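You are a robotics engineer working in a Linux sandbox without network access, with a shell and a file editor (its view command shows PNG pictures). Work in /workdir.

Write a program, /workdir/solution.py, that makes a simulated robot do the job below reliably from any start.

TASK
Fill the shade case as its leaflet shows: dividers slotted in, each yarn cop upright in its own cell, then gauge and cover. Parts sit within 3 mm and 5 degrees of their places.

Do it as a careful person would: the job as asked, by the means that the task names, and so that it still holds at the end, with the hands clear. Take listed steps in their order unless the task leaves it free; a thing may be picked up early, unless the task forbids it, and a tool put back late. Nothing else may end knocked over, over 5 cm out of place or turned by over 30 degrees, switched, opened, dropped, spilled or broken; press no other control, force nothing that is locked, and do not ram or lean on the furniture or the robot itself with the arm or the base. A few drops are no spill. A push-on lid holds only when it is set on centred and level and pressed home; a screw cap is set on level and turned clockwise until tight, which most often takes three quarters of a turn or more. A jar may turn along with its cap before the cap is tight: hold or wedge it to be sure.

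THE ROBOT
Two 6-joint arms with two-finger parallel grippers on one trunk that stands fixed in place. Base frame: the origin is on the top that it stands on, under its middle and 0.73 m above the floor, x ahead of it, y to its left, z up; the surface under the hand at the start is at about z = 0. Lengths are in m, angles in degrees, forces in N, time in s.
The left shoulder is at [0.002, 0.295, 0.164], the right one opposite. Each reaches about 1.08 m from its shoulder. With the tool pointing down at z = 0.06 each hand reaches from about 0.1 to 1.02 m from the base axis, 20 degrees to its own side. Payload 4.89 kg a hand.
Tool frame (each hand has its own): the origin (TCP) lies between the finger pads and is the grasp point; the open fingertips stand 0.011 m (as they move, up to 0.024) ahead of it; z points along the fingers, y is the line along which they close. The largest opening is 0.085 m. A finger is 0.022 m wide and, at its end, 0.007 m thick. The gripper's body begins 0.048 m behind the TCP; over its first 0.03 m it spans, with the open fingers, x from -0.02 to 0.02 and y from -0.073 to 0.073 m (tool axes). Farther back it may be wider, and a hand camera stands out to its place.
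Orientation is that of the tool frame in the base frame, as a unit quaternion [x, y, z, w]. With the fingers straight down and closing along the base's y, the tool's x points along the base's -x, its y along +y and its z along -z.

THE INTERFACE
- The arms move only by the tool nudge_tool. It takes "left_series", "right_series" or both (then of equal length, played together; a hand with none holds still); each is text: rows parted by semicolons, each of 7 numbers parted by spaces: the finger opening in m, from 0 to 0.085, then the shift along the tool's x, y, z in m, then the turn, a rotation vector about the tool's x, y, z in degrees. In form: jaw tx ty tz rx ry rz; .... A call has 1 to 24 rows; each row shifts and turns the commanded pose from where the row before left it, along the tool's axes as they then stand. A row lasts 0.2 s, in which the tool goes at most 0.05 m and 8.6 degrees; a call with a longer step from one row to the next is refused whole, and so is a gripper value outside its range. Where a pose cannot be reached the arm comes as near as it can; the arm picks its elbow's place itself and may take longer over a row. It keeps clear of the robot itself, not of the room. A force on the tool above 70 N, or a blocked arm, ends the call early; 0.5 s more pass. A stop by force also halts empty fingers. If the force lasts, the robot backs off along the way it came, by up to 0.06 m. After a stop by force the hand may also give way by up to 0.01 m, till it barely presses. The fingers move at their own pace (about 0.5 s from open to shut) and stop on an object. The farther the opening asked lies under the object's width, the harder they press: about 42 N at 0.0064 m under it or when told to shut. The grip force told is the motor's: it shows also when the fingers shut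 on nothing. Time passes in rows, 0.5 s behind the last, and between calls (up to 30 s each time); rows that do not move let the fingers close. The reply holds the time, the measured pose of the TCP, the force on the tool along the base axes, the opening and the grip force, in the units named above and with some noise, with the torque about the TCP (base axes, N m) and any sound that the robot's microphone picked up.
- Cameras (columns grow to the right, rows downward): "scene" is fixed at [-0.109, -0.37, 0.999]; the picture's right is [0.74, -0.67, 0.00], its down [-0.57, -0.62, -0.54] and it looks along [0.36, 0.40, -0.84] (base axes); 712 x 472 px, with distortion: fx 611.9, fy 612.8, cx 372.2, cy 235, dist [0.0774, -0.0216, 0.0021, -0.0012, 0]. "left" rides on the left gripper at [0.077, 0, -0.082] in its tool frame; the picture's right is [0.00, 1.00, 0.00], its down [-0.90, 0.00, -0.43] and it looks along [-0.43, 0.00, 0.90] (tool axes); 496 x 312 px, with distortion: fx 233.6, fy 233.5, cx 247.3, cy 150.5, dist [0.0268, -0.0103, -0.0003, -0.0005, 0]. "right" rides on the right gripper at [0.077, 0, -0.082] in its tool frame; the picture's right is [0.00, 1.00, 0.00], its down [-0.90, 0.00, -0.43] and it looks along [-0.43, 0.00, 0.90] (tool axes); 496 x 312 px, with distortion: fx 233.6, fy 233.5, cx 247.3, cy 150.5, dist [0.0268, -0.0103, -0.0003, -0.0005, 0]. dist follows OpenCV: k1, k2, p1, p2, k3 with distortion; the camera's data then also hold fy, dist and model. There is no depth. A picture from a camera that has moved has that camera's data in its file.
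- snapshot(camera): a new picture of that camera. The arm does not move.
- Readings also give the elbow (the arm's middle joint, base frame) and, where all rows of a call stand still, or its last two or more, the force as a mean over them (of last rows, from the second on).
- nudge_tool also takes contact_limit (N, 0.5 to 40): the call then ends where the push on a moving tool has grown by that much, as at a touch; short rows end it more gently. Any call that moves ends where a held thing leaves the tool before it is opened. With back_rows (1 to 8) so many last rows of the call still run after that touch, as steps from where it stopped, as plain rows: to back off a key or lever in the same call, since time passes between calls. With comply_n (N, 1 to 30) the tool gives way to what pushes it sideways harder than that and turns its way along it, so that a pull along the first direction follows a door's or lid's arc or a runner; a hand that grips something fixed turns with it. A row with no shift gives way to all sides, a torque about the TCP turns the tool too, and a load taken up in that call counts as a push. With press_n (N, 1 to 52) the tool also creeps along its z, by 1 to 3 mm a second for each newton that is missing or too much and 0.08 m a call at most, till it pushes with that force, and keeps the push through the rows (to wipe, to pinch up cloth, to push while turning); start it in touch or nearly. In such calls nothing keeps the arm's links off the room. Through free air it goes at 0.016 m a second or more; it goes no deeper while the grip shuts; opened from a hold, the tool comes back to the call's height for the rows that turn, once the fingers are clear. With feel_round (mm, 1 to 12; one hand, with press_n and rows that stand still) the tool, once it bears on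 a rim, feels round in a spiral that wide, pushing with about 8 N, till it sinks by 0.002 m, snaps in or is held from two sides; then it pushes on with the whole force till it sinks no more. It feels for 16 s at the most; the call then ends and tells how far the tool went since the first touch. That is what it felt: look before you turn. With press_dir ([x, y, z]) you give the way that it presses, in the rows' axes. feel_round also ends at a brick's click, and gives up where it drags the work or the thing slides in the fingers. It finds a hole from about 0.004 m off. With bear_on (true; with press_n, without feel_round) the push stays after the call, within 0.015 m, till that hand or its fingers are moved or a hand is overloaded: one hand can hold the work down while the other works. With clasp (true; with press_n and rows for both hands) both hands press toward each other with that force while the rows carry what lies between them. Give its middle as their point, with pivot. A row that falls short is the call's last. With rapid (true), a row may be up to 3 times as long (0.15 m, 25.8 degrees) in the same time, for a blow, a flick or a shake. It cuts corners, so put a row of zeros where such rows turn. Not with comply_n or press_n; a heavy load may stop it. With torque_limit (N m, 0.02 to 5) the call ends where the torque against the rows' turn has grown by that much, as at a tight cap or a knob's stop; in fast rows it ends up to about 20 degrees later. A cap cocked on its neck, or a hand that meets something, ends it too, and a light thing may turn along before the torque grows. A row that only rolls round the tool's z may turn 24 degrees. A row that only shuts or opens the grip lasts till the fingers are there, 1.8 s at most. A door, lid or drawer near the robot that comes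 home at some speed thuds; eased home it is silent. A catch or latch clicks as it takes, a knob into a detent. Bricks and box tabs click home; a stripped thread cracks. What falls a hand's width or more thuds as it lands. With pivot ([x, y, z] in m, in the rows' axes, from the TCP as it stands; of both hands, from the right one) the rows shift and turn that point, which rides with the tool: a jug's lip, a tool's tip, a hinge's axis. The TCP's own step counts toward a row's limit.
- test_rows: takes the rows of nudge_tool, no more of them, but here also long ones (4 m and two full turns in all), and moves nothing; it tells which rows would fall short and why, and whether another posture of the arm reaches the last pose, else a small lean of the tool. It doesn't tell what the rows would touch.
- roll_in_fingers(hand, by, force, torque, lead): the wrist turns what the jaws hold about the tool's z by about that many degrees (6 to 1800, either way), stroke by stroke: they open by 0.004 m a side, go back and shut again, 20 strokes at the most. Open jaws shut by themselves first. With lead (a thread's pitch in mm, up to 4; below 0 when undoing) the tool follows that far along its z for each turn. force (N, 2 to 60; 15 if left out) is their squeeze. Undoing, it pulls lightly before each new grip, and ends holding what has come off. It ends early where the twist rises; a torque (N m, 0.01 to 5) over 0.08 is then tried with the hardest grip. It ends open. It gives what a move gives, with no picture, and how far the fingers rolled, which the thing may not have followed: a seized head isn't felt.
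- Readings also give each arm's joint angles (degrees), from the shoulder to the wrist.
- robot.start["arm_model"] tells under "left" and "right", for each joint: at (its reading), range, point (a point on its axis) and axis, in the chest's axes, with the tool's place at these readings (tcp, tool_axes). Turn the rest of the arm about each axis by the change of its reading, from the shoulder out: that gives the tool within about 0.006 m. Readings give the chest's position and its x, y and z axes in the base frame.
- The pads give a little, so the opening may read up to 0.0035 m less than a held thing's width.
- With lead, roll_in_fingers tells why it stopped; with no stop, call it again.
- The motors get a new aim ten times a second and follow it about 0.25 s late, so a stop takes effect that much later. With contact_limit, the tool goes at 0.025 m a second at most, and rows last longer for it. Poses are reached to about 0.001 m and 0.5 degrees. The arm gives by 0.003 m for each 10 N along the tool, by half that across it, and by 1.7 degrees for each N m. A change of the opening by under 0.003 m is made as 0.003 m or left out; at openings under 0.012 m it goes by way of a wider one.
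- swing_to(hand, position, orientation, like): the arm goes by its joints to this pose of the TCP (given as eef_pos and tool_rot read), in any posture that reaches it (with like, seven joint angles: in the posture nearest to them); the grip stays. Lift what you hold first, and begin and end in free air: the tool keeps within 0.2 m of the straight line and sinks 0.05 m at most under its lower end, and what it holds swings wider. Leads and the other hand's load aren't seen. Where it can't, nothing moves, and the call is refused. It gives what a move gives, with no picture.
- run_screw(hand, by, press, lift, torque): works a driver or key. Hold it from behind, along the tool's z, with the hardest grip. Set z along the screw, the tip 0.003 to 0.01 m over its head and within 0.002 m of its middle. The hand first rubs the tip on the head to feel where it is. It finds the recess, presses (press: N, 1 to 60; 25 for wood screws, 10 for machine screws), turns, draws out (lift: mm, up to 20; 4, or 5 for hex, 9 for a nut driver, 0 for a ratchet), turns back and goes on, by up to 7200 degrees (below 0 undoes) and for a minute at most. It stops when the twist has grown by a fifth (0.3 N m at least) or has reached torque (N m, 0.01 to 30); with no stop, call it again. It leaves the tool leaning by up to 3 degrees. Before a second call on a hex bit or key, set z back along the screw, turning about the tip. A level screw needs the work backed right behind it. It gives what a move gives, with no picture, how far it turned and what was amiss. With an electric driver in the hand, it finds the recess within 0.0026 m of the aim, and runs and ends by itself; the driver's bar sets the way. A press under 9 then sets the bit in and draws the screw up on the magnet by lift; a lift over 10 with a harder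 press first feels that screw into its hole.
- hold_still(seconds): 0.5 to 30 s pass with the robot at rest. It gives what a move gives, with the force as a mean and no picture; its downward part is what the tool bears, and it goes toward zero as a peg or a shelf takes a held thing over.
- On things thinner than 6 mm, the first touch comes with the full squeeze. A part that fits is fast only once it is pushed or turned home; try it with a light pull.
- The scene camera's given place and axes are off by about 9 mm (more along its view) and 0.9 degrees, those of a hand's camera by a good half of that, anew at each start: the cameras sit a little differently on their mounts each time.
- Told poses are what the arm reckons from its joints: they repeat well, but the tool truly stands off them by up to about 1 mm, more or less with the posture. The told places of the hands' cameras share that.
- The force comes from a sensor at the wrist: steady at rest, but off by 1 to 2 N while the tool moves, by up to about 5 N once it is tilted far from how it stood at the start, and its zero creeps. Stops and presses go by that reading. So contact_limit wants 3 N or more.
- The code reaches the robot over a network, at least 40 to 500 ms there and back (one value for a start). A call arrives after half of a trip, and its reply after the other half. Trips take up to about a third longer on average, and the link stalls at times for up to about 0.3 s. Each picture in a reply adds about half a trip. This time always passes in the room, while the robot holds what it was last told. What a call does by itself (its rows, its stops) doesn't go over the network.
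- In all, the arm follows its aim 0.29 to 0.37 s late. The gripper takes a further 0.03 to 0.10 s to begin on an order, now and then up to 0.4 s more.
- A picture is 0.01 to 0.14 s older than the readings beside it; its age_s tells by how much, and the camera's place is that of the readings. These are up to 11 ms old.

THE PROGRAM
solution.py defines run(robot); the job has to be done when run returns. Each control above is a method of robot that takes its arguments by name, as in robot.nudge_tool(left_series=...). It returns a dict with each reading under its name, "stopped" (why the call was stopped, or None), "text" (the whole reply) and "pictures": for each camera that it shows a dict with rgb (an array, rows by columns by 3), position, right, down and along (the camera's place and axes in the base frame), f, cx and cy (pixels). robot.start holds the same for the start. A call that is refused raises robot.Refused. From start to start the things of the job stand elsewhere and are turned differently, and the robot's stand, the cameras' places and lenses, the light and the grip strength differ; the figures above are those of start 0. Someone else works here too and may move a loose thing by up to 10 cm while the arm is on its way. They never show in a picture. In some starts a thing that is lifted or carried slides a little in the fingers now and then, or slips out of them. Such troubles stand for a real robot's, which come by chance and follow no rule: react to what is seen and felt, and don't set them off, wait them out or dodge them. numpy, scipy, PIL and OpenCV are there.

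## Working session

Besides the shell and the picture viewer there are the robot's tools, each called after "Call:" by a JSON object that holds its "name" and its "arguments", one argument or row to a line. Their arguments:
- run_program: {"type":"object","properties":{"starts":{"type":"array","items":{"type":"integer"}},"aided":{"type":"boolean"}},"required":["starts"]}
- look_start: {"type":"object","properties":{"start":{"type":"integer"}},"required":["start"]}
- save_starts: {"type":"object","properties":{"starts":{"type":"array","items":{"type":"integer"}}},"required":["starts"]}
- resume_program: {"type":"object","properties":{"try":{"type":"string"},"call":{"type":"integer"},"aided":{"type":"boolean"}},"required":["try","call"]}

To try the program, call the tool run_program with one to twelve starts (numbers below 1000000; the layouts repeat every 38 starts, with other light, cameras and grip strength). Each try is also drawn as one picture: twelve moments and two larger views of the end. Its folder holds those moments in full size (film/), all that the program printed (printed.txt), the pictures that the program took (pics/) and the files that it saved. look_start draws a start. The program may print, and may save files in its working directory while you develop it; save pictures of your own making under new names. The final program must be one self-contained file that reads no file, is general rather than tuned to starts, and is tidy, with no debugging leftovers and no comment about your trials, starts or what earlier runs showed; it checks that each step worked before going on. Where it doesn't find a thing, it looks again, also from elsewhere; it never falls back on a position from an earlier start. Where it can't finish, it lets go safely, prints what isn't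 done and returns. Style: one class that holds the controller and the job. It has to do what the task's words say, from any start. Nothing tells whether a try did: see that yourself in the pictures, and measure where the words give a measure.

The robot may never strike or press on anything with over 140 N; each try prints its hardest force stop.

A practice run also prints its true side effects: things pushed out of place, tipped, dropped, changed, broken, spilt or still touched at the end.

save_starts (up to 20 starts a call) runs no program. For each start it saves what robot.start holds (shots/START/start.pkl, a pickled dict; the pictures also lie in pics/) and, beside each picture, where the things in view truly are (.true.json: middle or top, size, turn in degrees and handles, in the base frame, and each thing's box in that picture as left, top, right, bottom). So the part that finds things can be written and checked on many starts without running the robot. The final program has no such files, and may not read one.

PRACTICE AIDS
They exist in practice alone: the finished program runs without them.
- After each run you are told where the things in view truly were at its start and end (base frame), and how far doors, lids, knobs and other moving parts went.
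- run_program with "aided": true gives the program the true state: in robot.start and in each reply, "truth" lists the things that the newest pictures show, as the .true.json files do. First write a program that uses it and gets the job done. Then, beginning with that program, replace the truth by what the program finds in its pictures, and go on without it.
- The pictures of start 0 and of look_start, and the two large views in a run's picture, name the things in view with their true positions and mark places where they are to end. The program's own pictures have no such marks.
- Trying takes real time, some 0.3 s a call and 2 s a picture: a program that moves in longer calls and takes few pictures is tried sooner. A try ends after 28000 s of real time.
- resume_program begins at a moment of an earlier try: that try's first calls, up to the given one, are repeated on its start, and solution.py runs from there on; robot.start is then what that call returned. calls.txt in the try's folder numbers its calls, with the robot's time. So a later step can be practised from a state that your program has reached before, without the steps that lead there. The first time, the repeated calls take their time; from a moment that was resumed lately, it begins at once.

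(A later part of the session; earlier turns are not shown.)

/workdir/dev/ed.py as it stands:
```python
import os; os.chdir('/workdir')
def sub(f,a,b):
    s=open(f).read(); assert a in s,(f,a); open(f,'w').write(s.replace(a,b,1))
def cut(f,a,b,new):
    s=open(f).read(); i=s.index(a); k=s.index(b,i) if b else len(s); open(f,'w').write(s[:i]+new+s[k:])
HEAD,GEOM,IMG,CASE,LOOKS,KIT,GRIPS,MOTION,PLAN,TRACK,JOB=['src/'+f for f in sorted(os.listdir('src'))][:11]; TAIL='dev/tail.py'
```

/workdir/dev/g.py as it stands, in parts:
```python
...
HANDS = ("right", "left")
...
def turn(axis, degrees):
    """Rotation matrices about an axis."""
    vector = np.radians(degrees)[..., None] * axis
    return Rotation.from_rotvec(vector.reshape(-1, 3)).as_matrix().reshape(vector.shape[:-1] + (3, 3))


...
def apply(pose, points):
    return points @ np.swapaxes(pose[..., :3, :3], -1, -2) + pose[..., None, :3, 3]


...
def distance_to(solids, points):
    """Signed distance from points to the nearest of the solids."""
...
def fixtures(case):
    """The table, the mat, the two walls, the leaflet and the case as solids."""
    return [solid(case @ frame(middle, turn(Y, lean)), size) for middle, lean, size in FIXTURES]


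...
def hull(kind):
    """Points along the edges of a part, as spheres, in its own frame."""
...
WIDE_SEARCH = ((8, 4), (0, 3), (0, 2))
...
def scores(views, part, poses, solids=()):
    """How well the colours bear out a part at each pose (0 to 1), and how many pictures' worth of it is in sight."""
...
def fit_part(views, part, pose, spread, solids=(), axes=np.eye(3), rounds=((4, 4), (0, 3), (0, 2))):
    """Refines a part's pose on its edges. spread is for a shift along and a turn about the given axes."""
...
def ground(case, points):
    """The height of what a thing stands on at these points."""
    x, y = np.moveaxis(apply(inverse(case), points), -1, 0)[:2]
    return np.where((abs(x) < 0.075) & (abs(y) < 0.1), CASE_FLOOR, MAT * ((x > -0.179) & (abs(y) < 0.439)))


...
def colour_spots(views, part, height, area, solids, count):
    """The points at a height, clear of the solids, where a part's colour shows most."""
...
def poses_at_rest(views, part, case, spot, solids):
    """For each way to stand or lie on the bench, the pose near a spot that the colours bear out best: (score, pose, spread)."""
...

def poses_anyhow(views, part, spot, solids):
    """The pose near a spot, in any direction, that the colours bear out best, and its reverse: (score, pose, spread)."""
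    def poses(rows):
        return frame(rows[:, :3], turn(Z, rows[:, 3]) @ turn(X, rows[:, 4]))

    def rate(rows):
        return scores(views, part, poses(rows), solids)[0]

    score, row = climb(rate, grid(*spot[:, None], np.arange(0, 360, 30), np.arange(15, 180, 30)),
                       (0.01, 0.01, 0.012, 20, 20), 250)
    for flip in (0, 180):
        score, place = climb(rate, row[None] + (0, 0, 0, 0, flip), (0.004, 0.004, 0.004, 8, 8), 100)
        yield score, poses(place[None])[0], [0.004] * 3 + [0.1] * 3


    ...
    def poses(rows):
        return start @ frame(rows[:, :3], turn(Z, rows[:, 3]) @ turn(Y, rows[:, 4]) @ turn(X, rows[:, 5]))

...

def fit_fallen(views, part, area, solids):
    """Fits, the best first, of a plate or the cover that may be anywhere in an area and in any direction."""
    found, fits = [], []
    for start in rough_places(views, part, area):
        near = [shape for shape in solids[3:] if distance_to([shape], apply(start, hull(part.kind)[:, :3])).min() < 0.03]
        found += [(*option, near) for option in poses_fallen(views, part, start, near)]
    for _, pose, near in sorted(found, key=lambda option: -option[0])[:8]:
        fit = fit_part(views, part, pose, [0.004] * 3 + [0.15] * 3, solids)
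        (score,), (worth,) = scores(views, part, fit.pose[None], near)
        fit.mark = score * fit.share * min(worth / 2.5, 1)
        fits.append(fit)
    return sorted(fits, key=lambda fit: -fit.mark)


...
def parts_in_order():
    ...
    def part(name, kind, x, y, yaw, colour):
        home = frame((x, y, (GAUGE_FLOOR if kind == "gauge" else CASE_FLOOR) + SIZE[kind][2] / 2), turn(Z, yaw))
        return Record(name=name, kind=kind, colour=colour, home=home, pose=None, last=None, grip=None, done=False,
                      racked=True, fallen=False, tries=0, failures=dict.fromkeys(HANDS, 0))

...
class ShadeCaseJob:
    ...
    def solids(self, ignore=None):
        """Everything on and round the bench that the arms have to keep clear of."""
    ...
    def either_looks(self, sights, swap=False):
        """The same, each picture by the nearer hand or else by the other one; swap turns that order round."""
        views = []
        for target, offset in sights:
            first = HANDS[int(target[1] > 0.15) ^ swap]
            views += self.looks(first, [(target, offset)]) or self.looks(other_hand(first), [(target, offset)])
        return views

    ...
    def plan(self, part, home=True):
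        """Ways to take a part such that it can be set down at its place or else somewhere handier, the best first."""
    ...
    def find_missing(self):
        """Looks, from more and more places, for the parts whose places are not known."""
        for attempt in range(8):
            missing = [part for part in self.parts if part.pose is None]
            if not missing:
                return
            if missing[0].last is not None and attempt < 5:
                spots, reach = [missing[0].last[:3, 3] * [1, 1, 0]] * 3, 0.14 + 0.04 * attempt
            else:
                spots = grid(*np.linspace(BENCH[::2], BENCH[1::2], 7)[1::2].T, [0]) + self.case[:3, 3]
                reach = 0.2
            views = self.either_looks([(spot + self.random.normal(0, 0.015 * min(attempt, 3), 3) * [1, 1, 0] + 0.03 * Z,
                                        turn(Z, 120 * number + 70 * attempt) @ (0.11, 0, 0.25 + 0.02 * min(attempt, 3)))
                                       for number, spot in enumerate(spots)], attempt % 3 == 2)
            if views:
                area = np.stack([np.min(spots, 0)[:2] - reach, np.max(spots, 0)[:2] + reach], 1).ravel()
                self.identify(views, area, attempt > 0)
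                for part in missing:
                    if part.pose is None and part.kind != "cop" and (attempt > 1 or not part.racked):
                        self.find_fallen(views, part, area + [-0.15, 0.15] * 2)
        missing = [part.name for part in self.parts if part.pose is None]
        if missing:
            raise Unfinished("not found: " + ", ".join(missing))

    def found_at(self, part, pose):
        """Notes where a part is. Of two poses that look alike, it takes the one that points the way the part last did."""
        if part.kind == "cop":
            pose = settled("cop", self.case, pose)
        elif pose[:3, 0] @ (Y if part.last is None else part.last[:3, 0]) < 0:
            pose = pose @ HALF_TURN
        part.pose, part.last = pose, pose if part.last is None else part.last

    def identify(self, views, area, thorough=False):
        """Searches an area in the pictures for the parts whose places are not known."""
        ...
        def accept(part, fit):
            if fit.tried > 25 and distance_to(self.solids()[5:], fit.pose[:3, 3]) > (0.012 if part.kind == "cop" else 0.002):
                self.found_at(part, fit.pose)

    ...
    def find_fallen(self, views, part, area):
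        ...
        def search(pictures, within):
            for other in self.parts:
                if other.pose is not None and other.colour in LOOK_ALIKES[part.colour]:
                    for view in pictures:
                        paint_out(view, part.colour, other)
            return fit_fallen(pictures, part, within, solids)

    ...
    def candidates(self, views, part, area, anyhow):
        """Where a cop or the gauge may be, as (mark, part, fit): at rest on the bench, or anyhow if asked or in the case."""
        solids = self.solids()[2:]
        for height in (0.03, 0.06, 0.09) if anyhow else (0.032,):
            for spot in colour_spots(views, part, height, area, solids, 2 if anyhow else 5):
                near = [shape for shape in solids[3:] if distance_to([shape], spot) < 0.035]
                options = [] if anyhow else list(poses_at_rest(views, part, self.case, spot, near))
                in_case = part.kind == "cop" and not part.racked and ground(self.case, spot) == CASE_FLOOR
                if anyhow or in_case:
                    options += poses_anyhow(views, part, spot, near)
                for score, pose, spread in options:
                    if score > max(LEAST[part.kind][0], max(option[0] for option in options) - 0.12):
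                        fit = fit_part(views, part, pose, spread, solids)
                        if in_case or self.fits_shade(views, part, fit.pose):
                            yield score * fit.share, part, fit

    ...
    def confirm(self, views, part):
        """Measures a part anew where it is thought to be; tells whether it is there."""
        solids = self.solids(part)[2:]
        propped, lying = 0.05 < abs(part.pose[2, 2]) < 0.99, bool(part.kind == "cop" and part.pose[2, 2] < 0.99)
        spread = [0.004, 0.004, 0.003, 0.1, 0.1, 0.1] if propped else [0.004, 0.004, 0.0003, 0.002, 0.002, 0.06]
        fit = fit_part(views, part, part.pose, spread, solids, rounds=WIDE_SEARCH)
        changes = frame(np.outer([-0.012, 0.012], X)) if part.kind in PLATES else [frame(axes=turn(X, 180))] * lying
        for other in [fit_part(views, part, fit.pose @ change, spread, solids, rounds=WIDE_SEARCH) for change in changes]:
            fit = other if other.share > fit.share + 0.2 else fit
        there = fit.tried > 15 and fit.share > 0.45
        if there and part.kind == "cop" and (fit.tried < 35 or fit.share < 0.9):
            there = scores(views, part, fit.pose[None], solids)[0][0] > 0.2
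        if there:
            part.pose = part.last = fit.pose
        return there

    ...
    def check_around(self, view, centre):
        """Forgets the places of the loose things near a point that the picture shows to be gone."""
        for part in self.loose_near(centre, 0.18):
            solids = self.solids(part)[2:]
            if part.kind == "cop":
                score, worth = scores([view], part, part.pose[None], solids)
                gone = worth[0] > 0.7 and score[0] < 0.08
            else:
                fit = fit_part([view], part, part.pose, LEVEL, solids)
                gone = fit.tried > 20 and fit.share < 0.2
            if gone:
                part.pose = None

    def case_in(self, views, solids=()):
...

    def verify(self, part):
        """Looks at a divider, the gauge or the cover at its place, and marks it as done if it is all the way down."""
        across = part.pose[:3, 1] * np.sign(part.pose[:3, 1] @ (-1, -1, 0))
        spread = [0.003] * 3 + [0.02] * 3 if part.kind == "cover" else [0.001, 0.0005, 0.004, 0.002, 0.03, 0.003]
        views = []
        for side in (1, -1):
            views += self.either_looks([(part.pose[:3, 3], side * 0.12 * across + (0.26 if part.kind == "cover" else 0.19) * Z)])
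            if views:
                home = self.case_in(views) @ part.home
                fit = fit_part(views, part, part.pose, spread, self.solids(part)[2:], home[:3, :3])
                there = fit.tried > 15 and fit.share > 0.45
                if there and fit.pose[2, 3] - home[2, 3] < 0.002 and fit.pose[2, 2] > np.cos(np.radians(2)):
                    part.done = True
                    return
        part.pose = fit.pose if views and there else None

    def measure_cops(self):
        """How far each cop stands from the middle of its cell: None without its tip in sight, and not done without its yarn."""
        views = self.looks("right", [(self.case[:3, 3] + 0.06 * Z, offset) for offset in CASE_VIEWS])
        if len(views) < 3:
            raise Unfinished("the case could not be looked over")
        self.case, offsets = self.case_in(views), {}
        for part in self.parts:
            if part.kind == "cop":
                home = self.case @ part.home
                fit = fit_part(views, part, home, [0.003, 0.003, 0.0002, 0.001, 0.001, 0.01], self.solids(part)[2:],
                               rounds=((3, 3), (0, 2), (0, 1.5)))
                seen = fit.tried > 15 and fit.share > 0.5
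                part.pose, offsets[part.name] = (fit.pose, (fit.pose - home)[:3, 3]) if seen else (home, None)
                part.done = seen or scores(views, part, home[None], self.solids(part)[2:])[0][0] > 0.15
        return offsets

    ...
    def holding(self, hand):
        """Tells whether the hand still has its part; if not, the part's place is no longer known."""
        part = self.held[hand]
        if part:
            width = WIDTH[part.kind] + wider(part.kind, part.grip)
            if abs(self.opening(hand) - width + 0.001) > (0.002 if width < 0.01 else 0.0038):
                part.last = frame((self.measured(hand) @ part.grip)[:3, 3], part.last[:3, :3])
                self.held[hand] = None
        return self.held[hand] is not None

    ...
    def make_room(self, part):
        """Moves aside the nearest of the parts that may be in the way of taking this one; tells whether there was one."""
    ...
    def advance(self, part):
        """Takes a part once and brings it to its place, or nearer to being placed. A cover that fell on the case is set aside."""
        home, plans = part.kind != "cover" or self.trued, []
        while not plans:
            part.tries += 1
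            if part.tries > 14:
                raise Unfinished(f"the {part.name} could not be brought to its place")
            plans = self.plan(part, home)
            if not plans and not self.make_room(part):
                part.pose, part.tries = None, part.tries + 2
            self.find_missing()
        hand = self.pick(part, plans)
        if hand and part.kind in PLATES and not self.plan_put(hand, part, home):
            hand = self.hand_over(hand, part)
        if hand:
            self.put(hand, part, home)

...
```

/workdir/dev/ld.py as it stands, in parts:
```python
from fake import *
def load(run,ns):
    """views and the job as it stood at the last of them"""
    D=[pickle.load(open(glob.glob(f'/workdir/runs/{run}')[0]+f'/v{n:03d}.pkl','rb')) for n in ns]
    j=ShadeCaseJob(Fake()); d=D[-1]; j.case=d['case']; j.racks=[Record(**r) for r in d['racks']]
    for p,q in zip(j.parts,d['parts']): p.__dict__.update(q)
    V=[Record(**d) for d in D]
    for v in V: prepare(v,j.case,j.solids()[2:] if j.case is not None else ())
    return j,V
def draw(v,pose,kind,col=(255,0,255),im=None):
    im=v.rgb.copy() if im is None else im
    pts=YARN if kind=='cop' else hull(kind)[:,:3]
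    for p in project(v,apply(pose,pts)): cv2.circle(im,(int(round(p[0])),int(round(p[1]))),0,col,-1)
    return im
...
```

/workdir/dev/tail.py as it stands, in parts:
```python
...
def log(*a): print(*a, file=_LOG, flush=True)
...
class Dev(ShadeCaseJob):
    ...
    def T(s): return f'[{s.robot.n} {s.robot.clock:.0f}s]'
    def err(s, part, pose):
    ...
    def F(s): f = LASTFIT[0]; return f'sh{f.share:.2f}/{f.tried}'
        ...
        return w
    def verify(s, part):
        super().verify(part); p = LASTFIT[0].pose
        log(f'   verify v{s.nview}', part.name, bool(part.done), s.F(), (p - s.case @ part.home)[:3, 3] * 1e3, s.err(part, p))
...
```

View /workdir/dev/v/t.png

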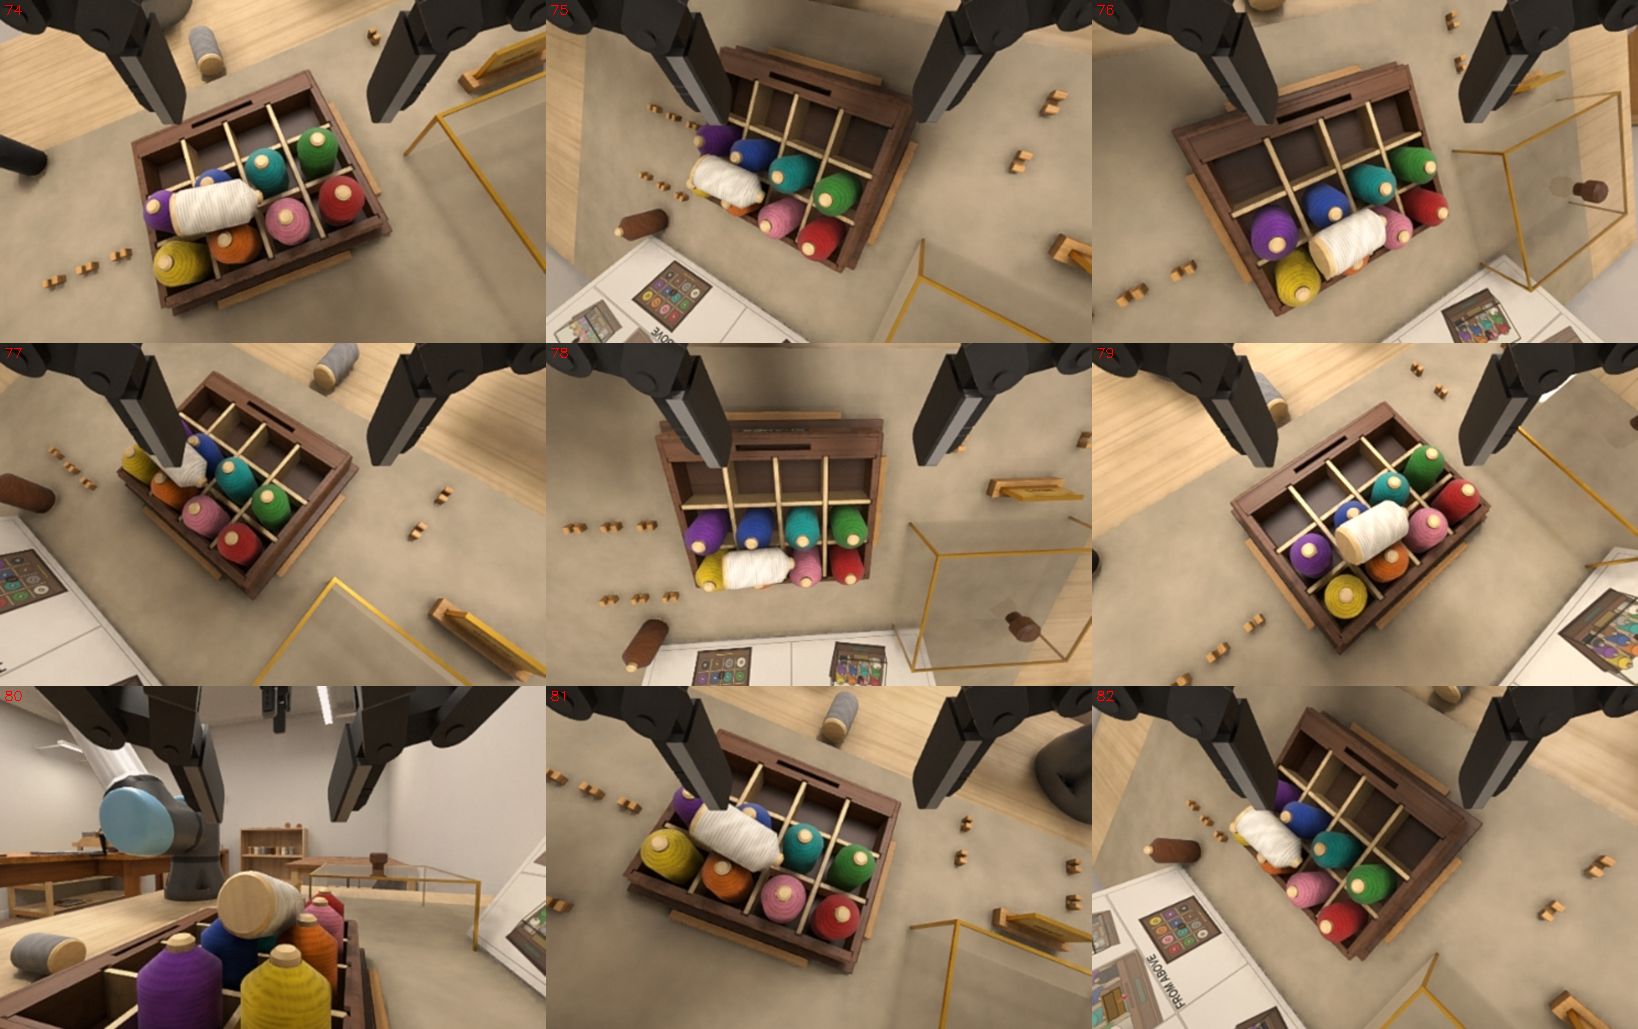

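```bash
cd /workdir/dev; cat fake.py | head -30; cat > /tmp/t1.py <<'EOF'
from ld import *
def tp(t):
    return t
for ns in ([74,75,76],[77,78,79],[81,82,83],[84,85,86],[87,88,89]):
    j,V=load('039_start169',ns)
    part=[p for p in j.parts if p.name=='white cop'][0]; part.pose=None
    t=[t for v in V for t in v.truth if 'white' in t['name']][0]
    if ns[0]==74: print(t)
    c=np.array(t['centre']); solids=j.solids()[2:]
    area=np.repeat(c[:2],2)+[-.15,.15,-.15,.15]
    for h in (0.03,0.06,0.09,0.1):
        print(ns,h,[np.round(s*1e3) for s in colour_spots(V,part,h,area,solids,2)])
    near=[s for s in solids[3:] if distance_to([s],c)<0.035]
    for sc,pose,sp in poses_anyhow(V,part,c,near):
        f=fit_part(V,part,pose,sp,solids)
        print('   ',round(sc,2),(pose[:3,3]-c)*1e3,round(pose[2,2],2),'fit',round(f.share,2),f.tried,(f.pose[:3,3]-c)*1e3,round(f.pose[2,2],2))
EOF
./pd /tmp/t1.py
```

```text
from off import *
import json
class Fake:
    """kinematic robot"""
    class Refused(Exception): pass
    def __init__(s):
        s.q={h:RESTS[0].copy() for h in HANDS}; s.w={h:OPEN for h in HANDS}; s.rows=0; s.start=s.read()
    def read(s):
        d={'stopped':None}
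        for h in HANDS:
            T=arm_shape(h,s.q[h])[0]; d[h+'_eef_pos']=T[:3,3]; d[h+'_tool_rot']=Rotation.from_matrix(T[:3,:3]).as_quat(); d[h+'_joint angles']=np.insert(np.degrees(s.q[h]),2,0); d[h+'_width']=s.w[h]
        return d
    def nudge_tool(s,**k):
        for h in HANDS:
            if h+'_series' in k:
                T=arm_shape(h,s.q[h])[0]
                for r in k[h+'_series'].split(';'):
                    v=np.array(r.split(),float); assert np.linalg.norm(v[1:4])<=.05 and np.linalg.norm(v[4:])<=8.6,v
                    T=T@nudged(np.r_[v[1:4],np.radians(v[4:])]); s.w[h]=v[0]; s.rows+=1
                    q=joints_for(h,T)
                    if not np.isnan(q).any(): s.q[h]=q
        return s.read()
def layout(n):
    T={}
    for f in glob.glob(f'/workdir/shots/{n}/pics/*.true.json'):
        for t in json.load(open(f))['things']: T[(t['name'],tuple(t['centre']))]=t
    for d in SURV:
        if d['n']==n:
            for t in d['truth']: T[(t['name'],tuple(t['centre']))]=t
    T=list(T.values()); sd=[t for t in T if 'short' in t['name']]
{'name': 'white yarn cop', 'centre': [0.379, 0.02, 0.088], 'size': [0.036, 0.036, 0.069], 'yaw': -44.0, 'tilt': 105, 'foot_top_z': [0.058, 0.119]}
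[74, 75, 76] 0.03 [array([421., -82.,  30.]), array([309., 114.,  30.])]
[74, 75, 76] 0.06 [array([381.,  30.,  60.]), array([377., -18.,  60.])]
[74, 75, 76] 0.09 [array([381.,   6.,  90.]), array([377.,  54.,  90.])]
[74, 75, 76] 0.1 [array([377.,  10., 100.]), array([229.,  54., 100.])]
    0.76 [-0.8  0.2  2. ] -0.29 fit 0.92 157 [0.5 0.5 0.5] -0.23
    0.73 [-2.2 -3.9  1.2] 0.34 fit 0.6 155 [-0.6 -5.9  3. ] 0.43
[77, 78, 79] 0.03 [array([309.,  14.,  30.]), array([309., -34.,  30.])]
[77, 78, 79] 0.06 [array([381.,  30.,  60.]), array([321., -34.,  60.])]
[77, 78, 79] 0.09 [array([377.,  34.,  90.]), array([329., -38.,  90.])]
[77, 78, 79] 0.1 [array([377.,  38., 100.]), array([333., -38., 100.])]
    0.64 [-0.9  1.2  2.5] -0.25 fit 0.97 128 [0.7 0.3 0.1] -0.23
    0.53 [-0.3 -3.9  1.8] 0.37 fit 0.56 136 [ 0.6 -3.7  2.6] 0.36
[81, 82, 83] 0.03 [array([425., -82.,  30.]), array([309., 114.,  30.])]
[81, 82, 83] 0.06 [array([381.,  30.,  60.]), array([377., -18.,  60.])]
[81, 82, 83] 0.09 [array([377.,  30.,  90.]), array([389., -14.,  90.])]
[81, 82, 83] 0.1 [array([377.,  30., 100.]), array([229.,  54., 100.])]
    0.74 [-1.  -0.3  2.1] -0.25 fit 0.91 141 [0.5 0.3 0.3] -0.24
    0.69 [ 0.4 -3.7  3.4] 0.34 fit 0.61 142 [-0.3 -6.2  2.2] 0.43
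[84, 85, 86] 0.03 [array([309.,  14.,  30.]), array([309.,  62.,  30.])]
[84, 85, 86] 0.06 [array([381.,  30.,  60.]), array([381., -18.,  60.])]
[84, 85, 86] 0.09 [array([377.,  30.,  90.]), array([389., -14.,  90.])]
[84, 85, 86] 0.1 [array([377.,  26., 100.]), array([325.,   6., 100.])]
    0.74 [-1.7 -0.6  2.3] -0.37 fit 0.97 147 [0.5 0.3 0.4] -0.25
    0.69 [-2.  -4.1  2.2] 0.48 fit 0.65 149 [-0.  -5.8  2. ] 0.44
[87, 88, 89] 0.03 [array([309., 118.,  30.]), array([309.,  70.,  30.])]
[87, 88, 89] 0.06 [array([381.,  30.,  60.]), array([381., -18.,  60.])]
[87, 88, 89] 0.09 [array([381.,  30.,  90.]), array([369., -14.,  90.])]
[87, 88, 89] 0.1 [array([377.,  30., 100.]), array([341., 114., 100.])]
    0.74 [-1.  -2.4  2.9] -0.47 fit 0.93 149 [ 0.5 -0.7 -1.3] -0.28
    0.68 [-1.  -4.4  2.4] 0.66 fit 0.58 152 [-1.1 -4.3  2.2] 0.55
```

```bash
cd /workdir/dev; cat > /tmp/t2.py <<'EOF'
from ld import *
for ns in ([77,78,79],[83,84,85]):
    j,V=load('039_start171',ns)
    part=[p for p in j.parts if p.name=='brown cop'][0]; part.pose=None
    t=[t for v in V for t in v.truth if 'brown' in t['name']][0]
    c=np.array(t['centre']); solids=j.solids()[2:]; print(c,t['tilt'])
    area=np.repeat(c[:2],2)+[-.15,.15,-.15,.15]
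    for spot in colour_spots(V,part,0.032,area,solids,5):
        near=[s for s in solids[3:] if distance_to([s],spot)<0.035]
        print(' spot',spot*1e3, ground(j.case,spot))
        for sc,pose,sp in list(poses_at_rest(V,part,j.case,spot,near))+list(poses_anyhow(V,part,spot,near)):
            f=fit_part(V,part,pose,sp,solids)
            print('   ',round(sc,2),(pose[:3,3]-c)*1e3,round(pose[2,2],2),'fit',round(f.share,2),f.tried,(f.pose[:3,3]-c)*1e3,round(f.pose[2,2],2),'sunk',round(1e3*distance_to(j.solids(),apply(f.pose,hull('cop')[:,:3])).min(),1))
    part.done=True
    for q in j.parts:
        if q.kind=='cop' and (not q.done or q is part):
            f=fit_part(V,part,j.case@q.home,[0.003, 0.003, 0.0002, 0.001, 0.001, 0.01],solids,rounds=((6,4),(0,3),(0,2)))
            print(' cell',q.name,round(f.share,2),f.tried,(f.pose[:3,3]-c)*1e3, scores(V,part,f.pose[None],solids))
EOF
./pd /tmp/t2.py; ./pd ld.py 039_start171 '[77,78,79]' 3 1.1
```

```text
[ 0.3 -0.1  0.1] 0
 spot [304. -85.  32.] [0.]
    0.33 [ 4.8  0.4 -0.5] 1.0 fit 0.53 187 [ 1.   0.7 -1. ] 1.0 sunk -0.2
    0.59 [  1.2   0.1 -21.2] -0.26 fit 0.58 99 [ -1.1   0.3 -25.2] -0.22 sunk -11.2
    0.57 [ -0.5  -0.5 -21. ] 0.4 fit 0.51 73 [  1.7  -0.6 -24. ] 0.34 sunk -16.5
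 spot [ 296. -145.   32.] [0.]
    0.2 [-32.9 -73.2  -8.5] 1.0 fit 0.32 151 [-34.4 -73.2  -8.9] 1.0 sunk -8.7
    0.47 [ -4.1 -79.9 -48.4] -0.6 fit 0.56 16 [ -5.5 -78.  -47. ] -0.59 sunk -18.5
    0.45 [ -4.5 -79.2 -49.9] 0.65 fit 0.0 5 [ -6.1 -78.7 -49.3] 0.63 sunk -32.9
 spot [ 396. -181.   32.] [0.]
    0.31 [113.7 -80.9  -8.5] 1.0 fit 0.2 49 [116.4 -79.3  -8.4] 1.0 sunk -7.7
    0.25 [ 93.9 -82.7 -25. ] 0.0 fit 0.28 43 [ 93.2 -78.5 -25.4] 0.01 sunk -8.7
    0.23 [ 81.4 -83.2 -25. ] 0.0 fit 0.34 41 [ 79.4 -82.3 -24.8] -0.01 sunk -8.4
    0.42 [ 96.5 -85.5 -23.7] -0.99 fit 0.37 46 [ 93.6 -86.  -20.8] -0.99 sunk -15.7
    0.39 [ 98.4 -86.  -31. ] 0.96 fit 0.27 56 [ 98.3 -84.1 -33.3] 0.96 sunk -19.2
 spot [ 348. -181.   32.] [0.]
    0.32 [ 54.6 -81.1  -8.5] 1.0 fit 0.24 112 [ 54.4 -81.6  -8.2] 1.0 sunk -7.5
    0.28 [ 66.4 -80.2 -25. ] 0.0 fit 0.42 64 [ 67.7 -77.7 -25.6] 0.02 sunk -9.4
    0.38 [ 63.1 -80.1 -25. ] 0.0 fit 0.42 67 [ 64.1 -80.8 -25.3] -0.01 sunk -8.6
    0.42 [ 43.  -83.3 -24.4] -1.0 fit 0.44 50 [ 42.7 -83.5 -24.1] -1.0 sunk -14.9
    0.27 [ 39.2 -83.  -24.3] 1.0 fit 0.28 99 [ 37.4 -83.3 -27.5] 1.0 sunk -10.3
 spot [ 448. -213.   32.] [0.]
    0.1 [ 138.3 -118.4   -8.5] 1.0 fit 0.1 88 [ 137.2 -119.1   -8.4] 1.0 sunk -7.6
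    0.1 [ 145.3 -132.4  -25. ] 0.0 fit 0.11 84 [ 145.4 -133.   -24.9] 0.0 sunk -0.2
    0.16 [ 160.4 -146.4  -25. ] 0.0 fit 0.16 80 [ 161.5 -146.4  -25.2] -0.0 sunk -0.4
    0.38 [ 145.6 -123.4  -27.2] -0.72 fit 0.21 70 [ 145.3 -124.2  -28.1] -0.72 sunk -8.4
    0.14 [ 148.5 -131.7  -25.4] 0.69 fit 0.13 127 [ 147.4 -133.2  -25.8] 0.74 sunk -11.2
 cell brown cop 0.81 48 [ 0.2  0.1 -0.4] (array([0.2]), array([2.8]))
 cell black cop 0.33 39 [  1.7 -53.4  -0.4] (array([-0.]), array([2.9]))
[ 0.3 -0.1  0.1] 0
 spot [304. -85.  32.] [0.]
    0.29 [ 5.5 -0.4 -0.5] 1.0 fit 0.59 190 [ 1.2  0.4 -0.4] 1.0 sunk -0.0
    0.48 [  7.8  -0.1 -21.9] -0.5 fit 0.49 102 [  6.6  -0.2 -23.3] -0.53 sunk -11.6
    0.46 [  3.5   0.3 -18.5] 0.7 fit 0.49 111 [  3.3   0.9 -20. ] 0.64 sunk -16.7
 spot [352. -93.  32.] [0.]
    0.14 [42.   9.2 -0.5] 1.0 fit 0.38 169 [45.4  7.  -0.4] 1.0 sunk -1.6
    0.41 [ 43.5 -18.6 -20.4] -0.93 fit 0.28 92 [ 40.7 -18.5 -20. ] -0.89 sunk -11.8
    0.24 [ 46.6 -17.2 -22.6] 0.81 fit 0.28 108 [ 45.5 -17.7 -23.4] 0.82 sunk -16.6
 spot [ 296. -145.   32.] [0.]
    0.19 [-33.  -66.3  -8.5] 1.0 fit 0.3 142 [-34.9 -65.9  -8.3] 1.0 sunk -7.8
    0.44 [  1.2 -91.6 -39.5] -0.9 fit 0.26 35 [  2.4 -91.3 -45.1] -0.91 sunk -20.5
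    0.38 [  6.5 -87.4 -42.1] 0.96 fit 0.37 57 [  7.4 -84.8 -46.2] 0.97 sunk -31.6
 spot [244. -37.  32.] [0.]
    0.21 [-45.   38.4  -8.5] 1.0 fit 0.28 147 [-43.8  36.3  -8.9] 1.0 sunk -11.7
    0.2 [-40.6  59.8 -25. ] 0.0 fit 0.71 55 [-36.3  60.2 -24.8] -0.0 sunk -8.5
    0.25 [-44.6  51.2 -25. ] 0.0 fit 0.31 80 [-47.4  48.7 -25.1] -0.01 sunk -8.1
    0.4 [-51.   27.8 -38.4] -0.96 fit 0.55 38 [-45.8  27.6 -37.3] -0.95 sunk -16.6
    0.35 [-46.5  28.1 -40.5] 0.99 fit 0.56 52 [-45.2  27.2 -43.7] 1.0 sunk -27.2
 spot [ 396. -181.   32.] [0.]
    0.24 [122.  -83.7  -8.5] 1.0 fit 0.13 113 [120.6 -78.6  -8.4] 1.0 sunk -8.1
    0.19 [ 90.3 -81.9 -25. ] 0.0 fit 0.26 50 [ 89.  -81.2 -25.3] 0.0 sunk -8.4
    0.22 [ 86.4 -79.2 -25. ] 0.0 fit 0.26 57 [ 84.9 -78.5 -25. ] 0.0 sunk -8.2
    0.36 [ 90.2 -82.8 -18.4] -1.0 fit 0.3 64 [ 90.  -84.9 -16.6] -1.0 sunk -11.7
    0.25 [ 89.3 -84.1 -24.8] 0.99 fit 0.3 81 [ 88.4 -82.4 -29.5] 1.0 sunk -12.8
 cell blue cop 0.27 44 [53.7 -5.1 -0.4] (array([0.1]), array([2.9]))
 cell brown cop 0.9 48 [ 0.1  0.1 -0.3] (array([0.2]), array([2.9]))
 cell black cop 0.4 40 [  2.2 -54.1  -0.4] (array([-0.]), array([2.8]))
```

```bash
cd /workdir; grep -h '^   verify' runs/03[6-9]_*/log.txt | sed -E 's/.*v[0-9]+ (back |front |left |middle |right )?//; s/ \[.*//' | awk '{k=$1; s=$NF; sub("sh","",s); split(s,a,"/"); print k, $(NF-1), a[1]}' | sort | python3 -c "
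import sys,collections,numpy as np
d=collections.defaultdict(list)
for l in sys.stdin:
    k,o,s=l.split(); d[k,o].append(float(s))
for k,v in d.items(): print(k,len(v),np.percentile(v,[0,5,25,50,100]))
"; sed -n 1,200p src/20_image.py | grep -n "def fit_edges" -A48
```

```text
('cover', 'True') 36 [0.74 0.74 0.76 0.77 0.84]
('gauge', 'True') 36 [0.77 0.8  0.85 0.88 0.98]
('long', 'True') 80 [0.81  0.869 0.925 0.97  1.   ]
('short', 'True') 119 [0.88 0.93 0.93 0.93 1.  ]
129:def fit_edges(views, edges, place, spread, rounds):
130-    """Moves a model until its edges lie on those in the pictures.
131-
132-    place(values, view) gives the poses of the model and of the camera; edges(view, pose) gives, for each kind of
133-    edge, an image that falls across it, the least fall that counts, its points on the model and their normals in
134-    the picture. spread tells how far each value is expected from zero. Each round gives how many pixels the model
135-    as a whole, and then each point, may be off. Returns the values, and how many edge points were met of how many.
136-    """
137-    values = np.zeros(len(spread) + 1)
138-    spread = np.r_[spread, 0.5]
139-    for slack, reach in rounds:
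140-        found, tried = [], 0
141-        for view in views:
142-            pose, camera = place(values, view)
143-            moved = Record(**{**vars(view), "pose": camera})
144-            kinds = [(image, least, project(moved, apply(pose, points)), normals, points)
145-                     for image, least, points, normals in edges(moved, pose) if len(points)]
146-            shift = best_shift([kind[:4] for kind in kinds], slack) if slack and kinds else 0.0
147-            for image, least, pixels, normals, points in kinds:
148-                pixels = pixels + shift
149-                offsets, falls = find_steps(image, pixels, normals, reach)
150-                good = falls > least
151-                found.append((view, points[good], (pixels + offsets[:, None] * normals)[good], normals[good]))
152-                tried += len(points)
153-        if sum(len(points) for _, points, _, _ in found) < 8:
154-            return values[:-1], 0, tried
155-
156-        def misses(trial):
157-            poses = {id(view): place(trial, view) for view in views}
158-            return np.concatenate([dot(pixels - project(view, apply(poses[id(view)][0], points), poses[id(view)][1]), normals)
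159-                                   - trial[-1] for view, points, pixels, normals in found])
160-
161-        for scale in max(0.35, reach / 5) + np.array([slack / 2, slack / 6, 0, 0]):
162-            miss = misses(values)
163-            slopes = np.stack([(misses(values + step) - miss) / 0.01 for step in np.diag(0.01 * spread)], 1)
164-            weights = 1 / (scale ** 2 + miss ** 2) / 4
165-            values = values - spread * np.linalg.solve(slopes.T * weights @ slopes + np.eye(len(values)),
166-                                                       slopes.T @ (weights * miss) + values / spread)
167-    return values[:-1], (np.abs(misses(values)) < 1.0).sum(), tried
168-
169-
170-def seen_edges(view, pose, points, tangents, outward, solids):
171-    """Those of a model's edge points that are in sight, and their normals in the picture, to the side of outward."""
172-    pixels, ahead, aside = (project(view, apply(pose, points + 1e-4 * step)) for step in (0, tangents, outward))
173-    normals = unit((ahead - pixels)[:, ::-1] * [1, -1])
174-    seen = in_sight(view, apply(pose, points), solids)
175-    return points[seen], (normals * np.sign(dot(aside - pixels, normals))[:, None])[seen]
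176-
177-
```

```bash
cd /workdir; cat > /tmp/e.py <<'EOF'
from ed import *
sub(KIT, '''def poses_anyhow(views, part, spot, solids):''', '''def sunk(kind, case, poses):
    """How deep a part at each of the poses would reach into the bench or the case."""
    solids = fixtures(case)
    return -distance_to(solids[:2] + solids[5:], apply(poses, hull(kind)[:, :3])).min(-1)


def poses_anyhow(views, part, case, spot, solids):''')
sub(KIT, '''        return scores(views, part, poses(rows), solids)[0]

    score, row''', '''        return scores(views, part, poses(rows), solids)[0] - 50 * np.maximum(sunk(part.kind, case, poses(rows)) - 0.003, 0)

    score, row''')
sub(KIT, 'def fit_fallen(views, part, area, solids):', 'def fit_fallen(views, part, case, area, solids):')
sub(KIT, 'fit.mark = score * fit.share * min(worth / 2.5, 1)', 'fit.mark = score * fit.share * min(worth / 2.5, 1) * (sunk(part.kind, case, fit.pose) < 0.008)')
sub(TRACK, 'fit_fallen(pictures, part, within, solids)', 'fit_fallen(pictures, part, self.case, within, solids)')
sub(TRACK, 'poses_anyhow(views, part, spot, near)', 'poses_anyhow(views, part, self.case, spot, near)')
sub(TRACK, '(0.012 if part.kind == "cop" else 0.002)', '(0.009 if part.kind == "cop" else 0.002)')
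sub(TRACK, '''        there = fit.tried > 15 and fit.share > 0.45
        if there and part.kind == "cop"''', '''        there = fit.tried > (9 if part.done else 15) and fit.share > 0.45
        if there and part.kind == "cop"''')
sub(TRACK, '''that the picture shows to be gone."""''', '''that the picture shows to be gone, but each place only once."""''')
sub(TRACK, '''            if gone:
                part.pose = None
''', '''            if gone and np.linalg.norm(part.pose[:3, 3] - part.missed_at) > 0.005:
                part.pose, part.missed_at = None, part.pose[:3, 3]
''')
sub(TRACK, '''        """Looks, from more and more places, for the parts whose places are not known."""
''', '''        """Looks, from more and more places, for the parts whose places are not known."""
        for part in self.parts:
            if part.slipped and np.linalg.norm((self.case @ part.home - part.last)[:2, 3]) < 0.07:
                self.check_home(part)
            part.slipped = False
''')
sub(TRACK, '''    def found_at(self''', '''    def check_home(self, part):
        """Marks a part that slipped out over its place as done if it has dropped right into it."""
        part.pose = self.case @ part.home
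        if part.kind == "cop":
            views = self.either_looks([(part.pose[:3, 3], turn(Z, yaw) @ (0.1, 0, 0.22)) for yaw in (0, 120, 240)])
            fit = self.fit_tip(views, part, WIDE_SEARCH) if views else None
            part.done = bool(views) and fit.tried > 25 and fit.share > 0.7
        else:
            self.verify(part, 0.7)
        part.pose = part.pose if part.done else None

    def found_at(self''')
sub(TRACK, 'def verify(self, part):', 'def verify(self, part, least=0.45):')
sub(TRACK, '''                there = fit.tried > 15 and fit.share > 0.45
                if there and fit.pose''', '''                there = fit.tried > 15 and fit.share > least
                if there and fit.pose''')
sub(TRACK, '''    def measure_cops(self):''', '''    def fit_tip(self, views, part, rounds):
        """The fit, on its tip alone, of a cop that stands in its cell."""
        return fit_part(views, Record(**{**vars(part), "done": True}), self.case @ part.home,
                        [0.003, 0.003, 0.0002, 0.001, 0.001, 0.01], self.solids(part)[2:], rounds=rounds)

    def measure_cops(self):''')
sub(TRACK, '''                home = self.case @ part.home
                fit = fit_part(views, part, home, [0.003, 0.003, 0.0002, 0.001, 0.001, 0.01], self.solids(part)[2:],
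                               rounds=((3, 3), (0, 2), (0, 1.5)))
''', '''                home, fit = self.case @ part.home, self.fit_tip(views, part, ((3, 3), (0, 2), (0, 1.5)))
''')
sub(GRIPS, '''racked=True, fallen=False, tries=0, failures=dict.fromkeys(HANDS, 0))''', '''racked=True, fallen=False, slipped=False, missed_at=np.inf, tries=0, failures=dict.fromkeys(HANDS, 0))''')
sub(JOB, '''                self.held[hand] = None
        return self.held''', '''                self.held[hand], part.slipped = None, True
        return self.held''')
sub(JOB, '''            if part.tries > 14:''', '''            if part.tries > 20:''')
sub(JOB, '''            if not plans and not self.make_room(part):
                part.pose, part.tries = None, part.tries + 2
''', '''            if not plans and (part.tries % 3 == 0 or not self.make_room(part)):
                part.pose, part.tries = None, part.tries + 1
''')
sub(TAIL, '''    def verify(s, part):
        super().verify(part);''', '''    def check_home(s, part):
        super().check_home(part); log(s.T(), 'HOME', part.name, part.done, s.F(), s.err(part, s.case @ part.home))
    def verify(s, part, *a):
        super().verify(part, *a);''')
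EOF
dev/pd /tmp/e.py; dev/build.sh; cat dev/build.sh; cat > /tmp/t3.py <<'EOF'
from ld import *
for run,name,sets in (('039_start169','white',([74,75,76],[77,78,79],[81,82,83],[84,85,86])),('039_start171','brown',([77,78,79],[83,84,85]))):
  for ns in sets:
    for th in (False,True):
        j,V=load(run,ns)
        part=[p for p in j.parts if p.name==name+' cop'][0]; part.pose=None
        c=np.array([t for v in V for t in v.truth if name in t['name']][0]['centre'])
        j.identify(V,np.repeat(c[:2],2)+[-.15,.15,-.15,.15],th)
        print(run,ns,th,None if part.pose is None else ((part.pose[:3,3]-c)*1e3,part.pose[2,2]))
    if part.pose is not None: print([ (p.hand,p.to,round(p.cost,1)) for p in j.plan(part)[:2]])
EOF
cd dev; ./pd /tmp/t3.py
```

```text
2217 solution.py
#!/bin/bash
cd /workdir; if [ "$1" = final ]; then cat src/*.py > solution.py; else cat src/*.py dev/tail.py $1 > solution.py; fi; python -c "import ast;ast.parse(open('solution.py').read())" && wc -l solution.py
039_start169 [74, 75, 76] False None
039_start169 [74, 75, 76] True (array([0.5, 0.4, 0.5]), np.float64(-0.23927582665846261))
[('right', 'lay', np.float64(10.3)), ('right', 'lay', np.float64(10.5))]
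039_start169 [77, 78, 79] False None
039_start169 [77, 78, 79] True (array([0.7, 0.3, 0. ]), np.float64(-0.236338041549724))
[('right', 'lay', np.float64(10.4)), ('right', 'lay', np.float64(10.7))]
039_start169 [81, 82, 83] False None
039_start169 [81, 82, 83] True (array([0.5, 0.3, 0.3]), np.float64(-0.23543751549487096))
[('right', 'lay', np.float64(10.2)), ('right', 'lay', np.float64(10.4))]
039_start169 [84, 85, 86] False None
039_start169 [84, 85, 86] True (array([ 0.7, -1.8, -0. ]), np.float64(-0.31920075815832677))
[('right', 'lay', np.float64(10.6)), ('right', 'lay', np.float64(10.7))]
039_start171 [77, 78, 79] False (array([  4.6,  -0.8, -19.3]), np.float64(-0.29867248982991823))
039_start171 [77, 78, 79] True (array([  4.6,  -0.8, -19.3]), np.float64(-0.29867248982991823))
[]
039_start171 [83, 84, 85] False (array([-2.1,  4. , -5.7]), np.float64(-0.9591277684132289))
039_start171 [83, 84, 85] True (array([-2.1,  4. , -5.7]), np.float64(-0.9591277684132289))
[('right', 'lay', np.float64(10.3)), ('right', 'lay', np.float64(10.3))]
```

```bash
cd /workdir; dev/build.sh dev/x_cop.py
```

```text
2243 solution.py
```

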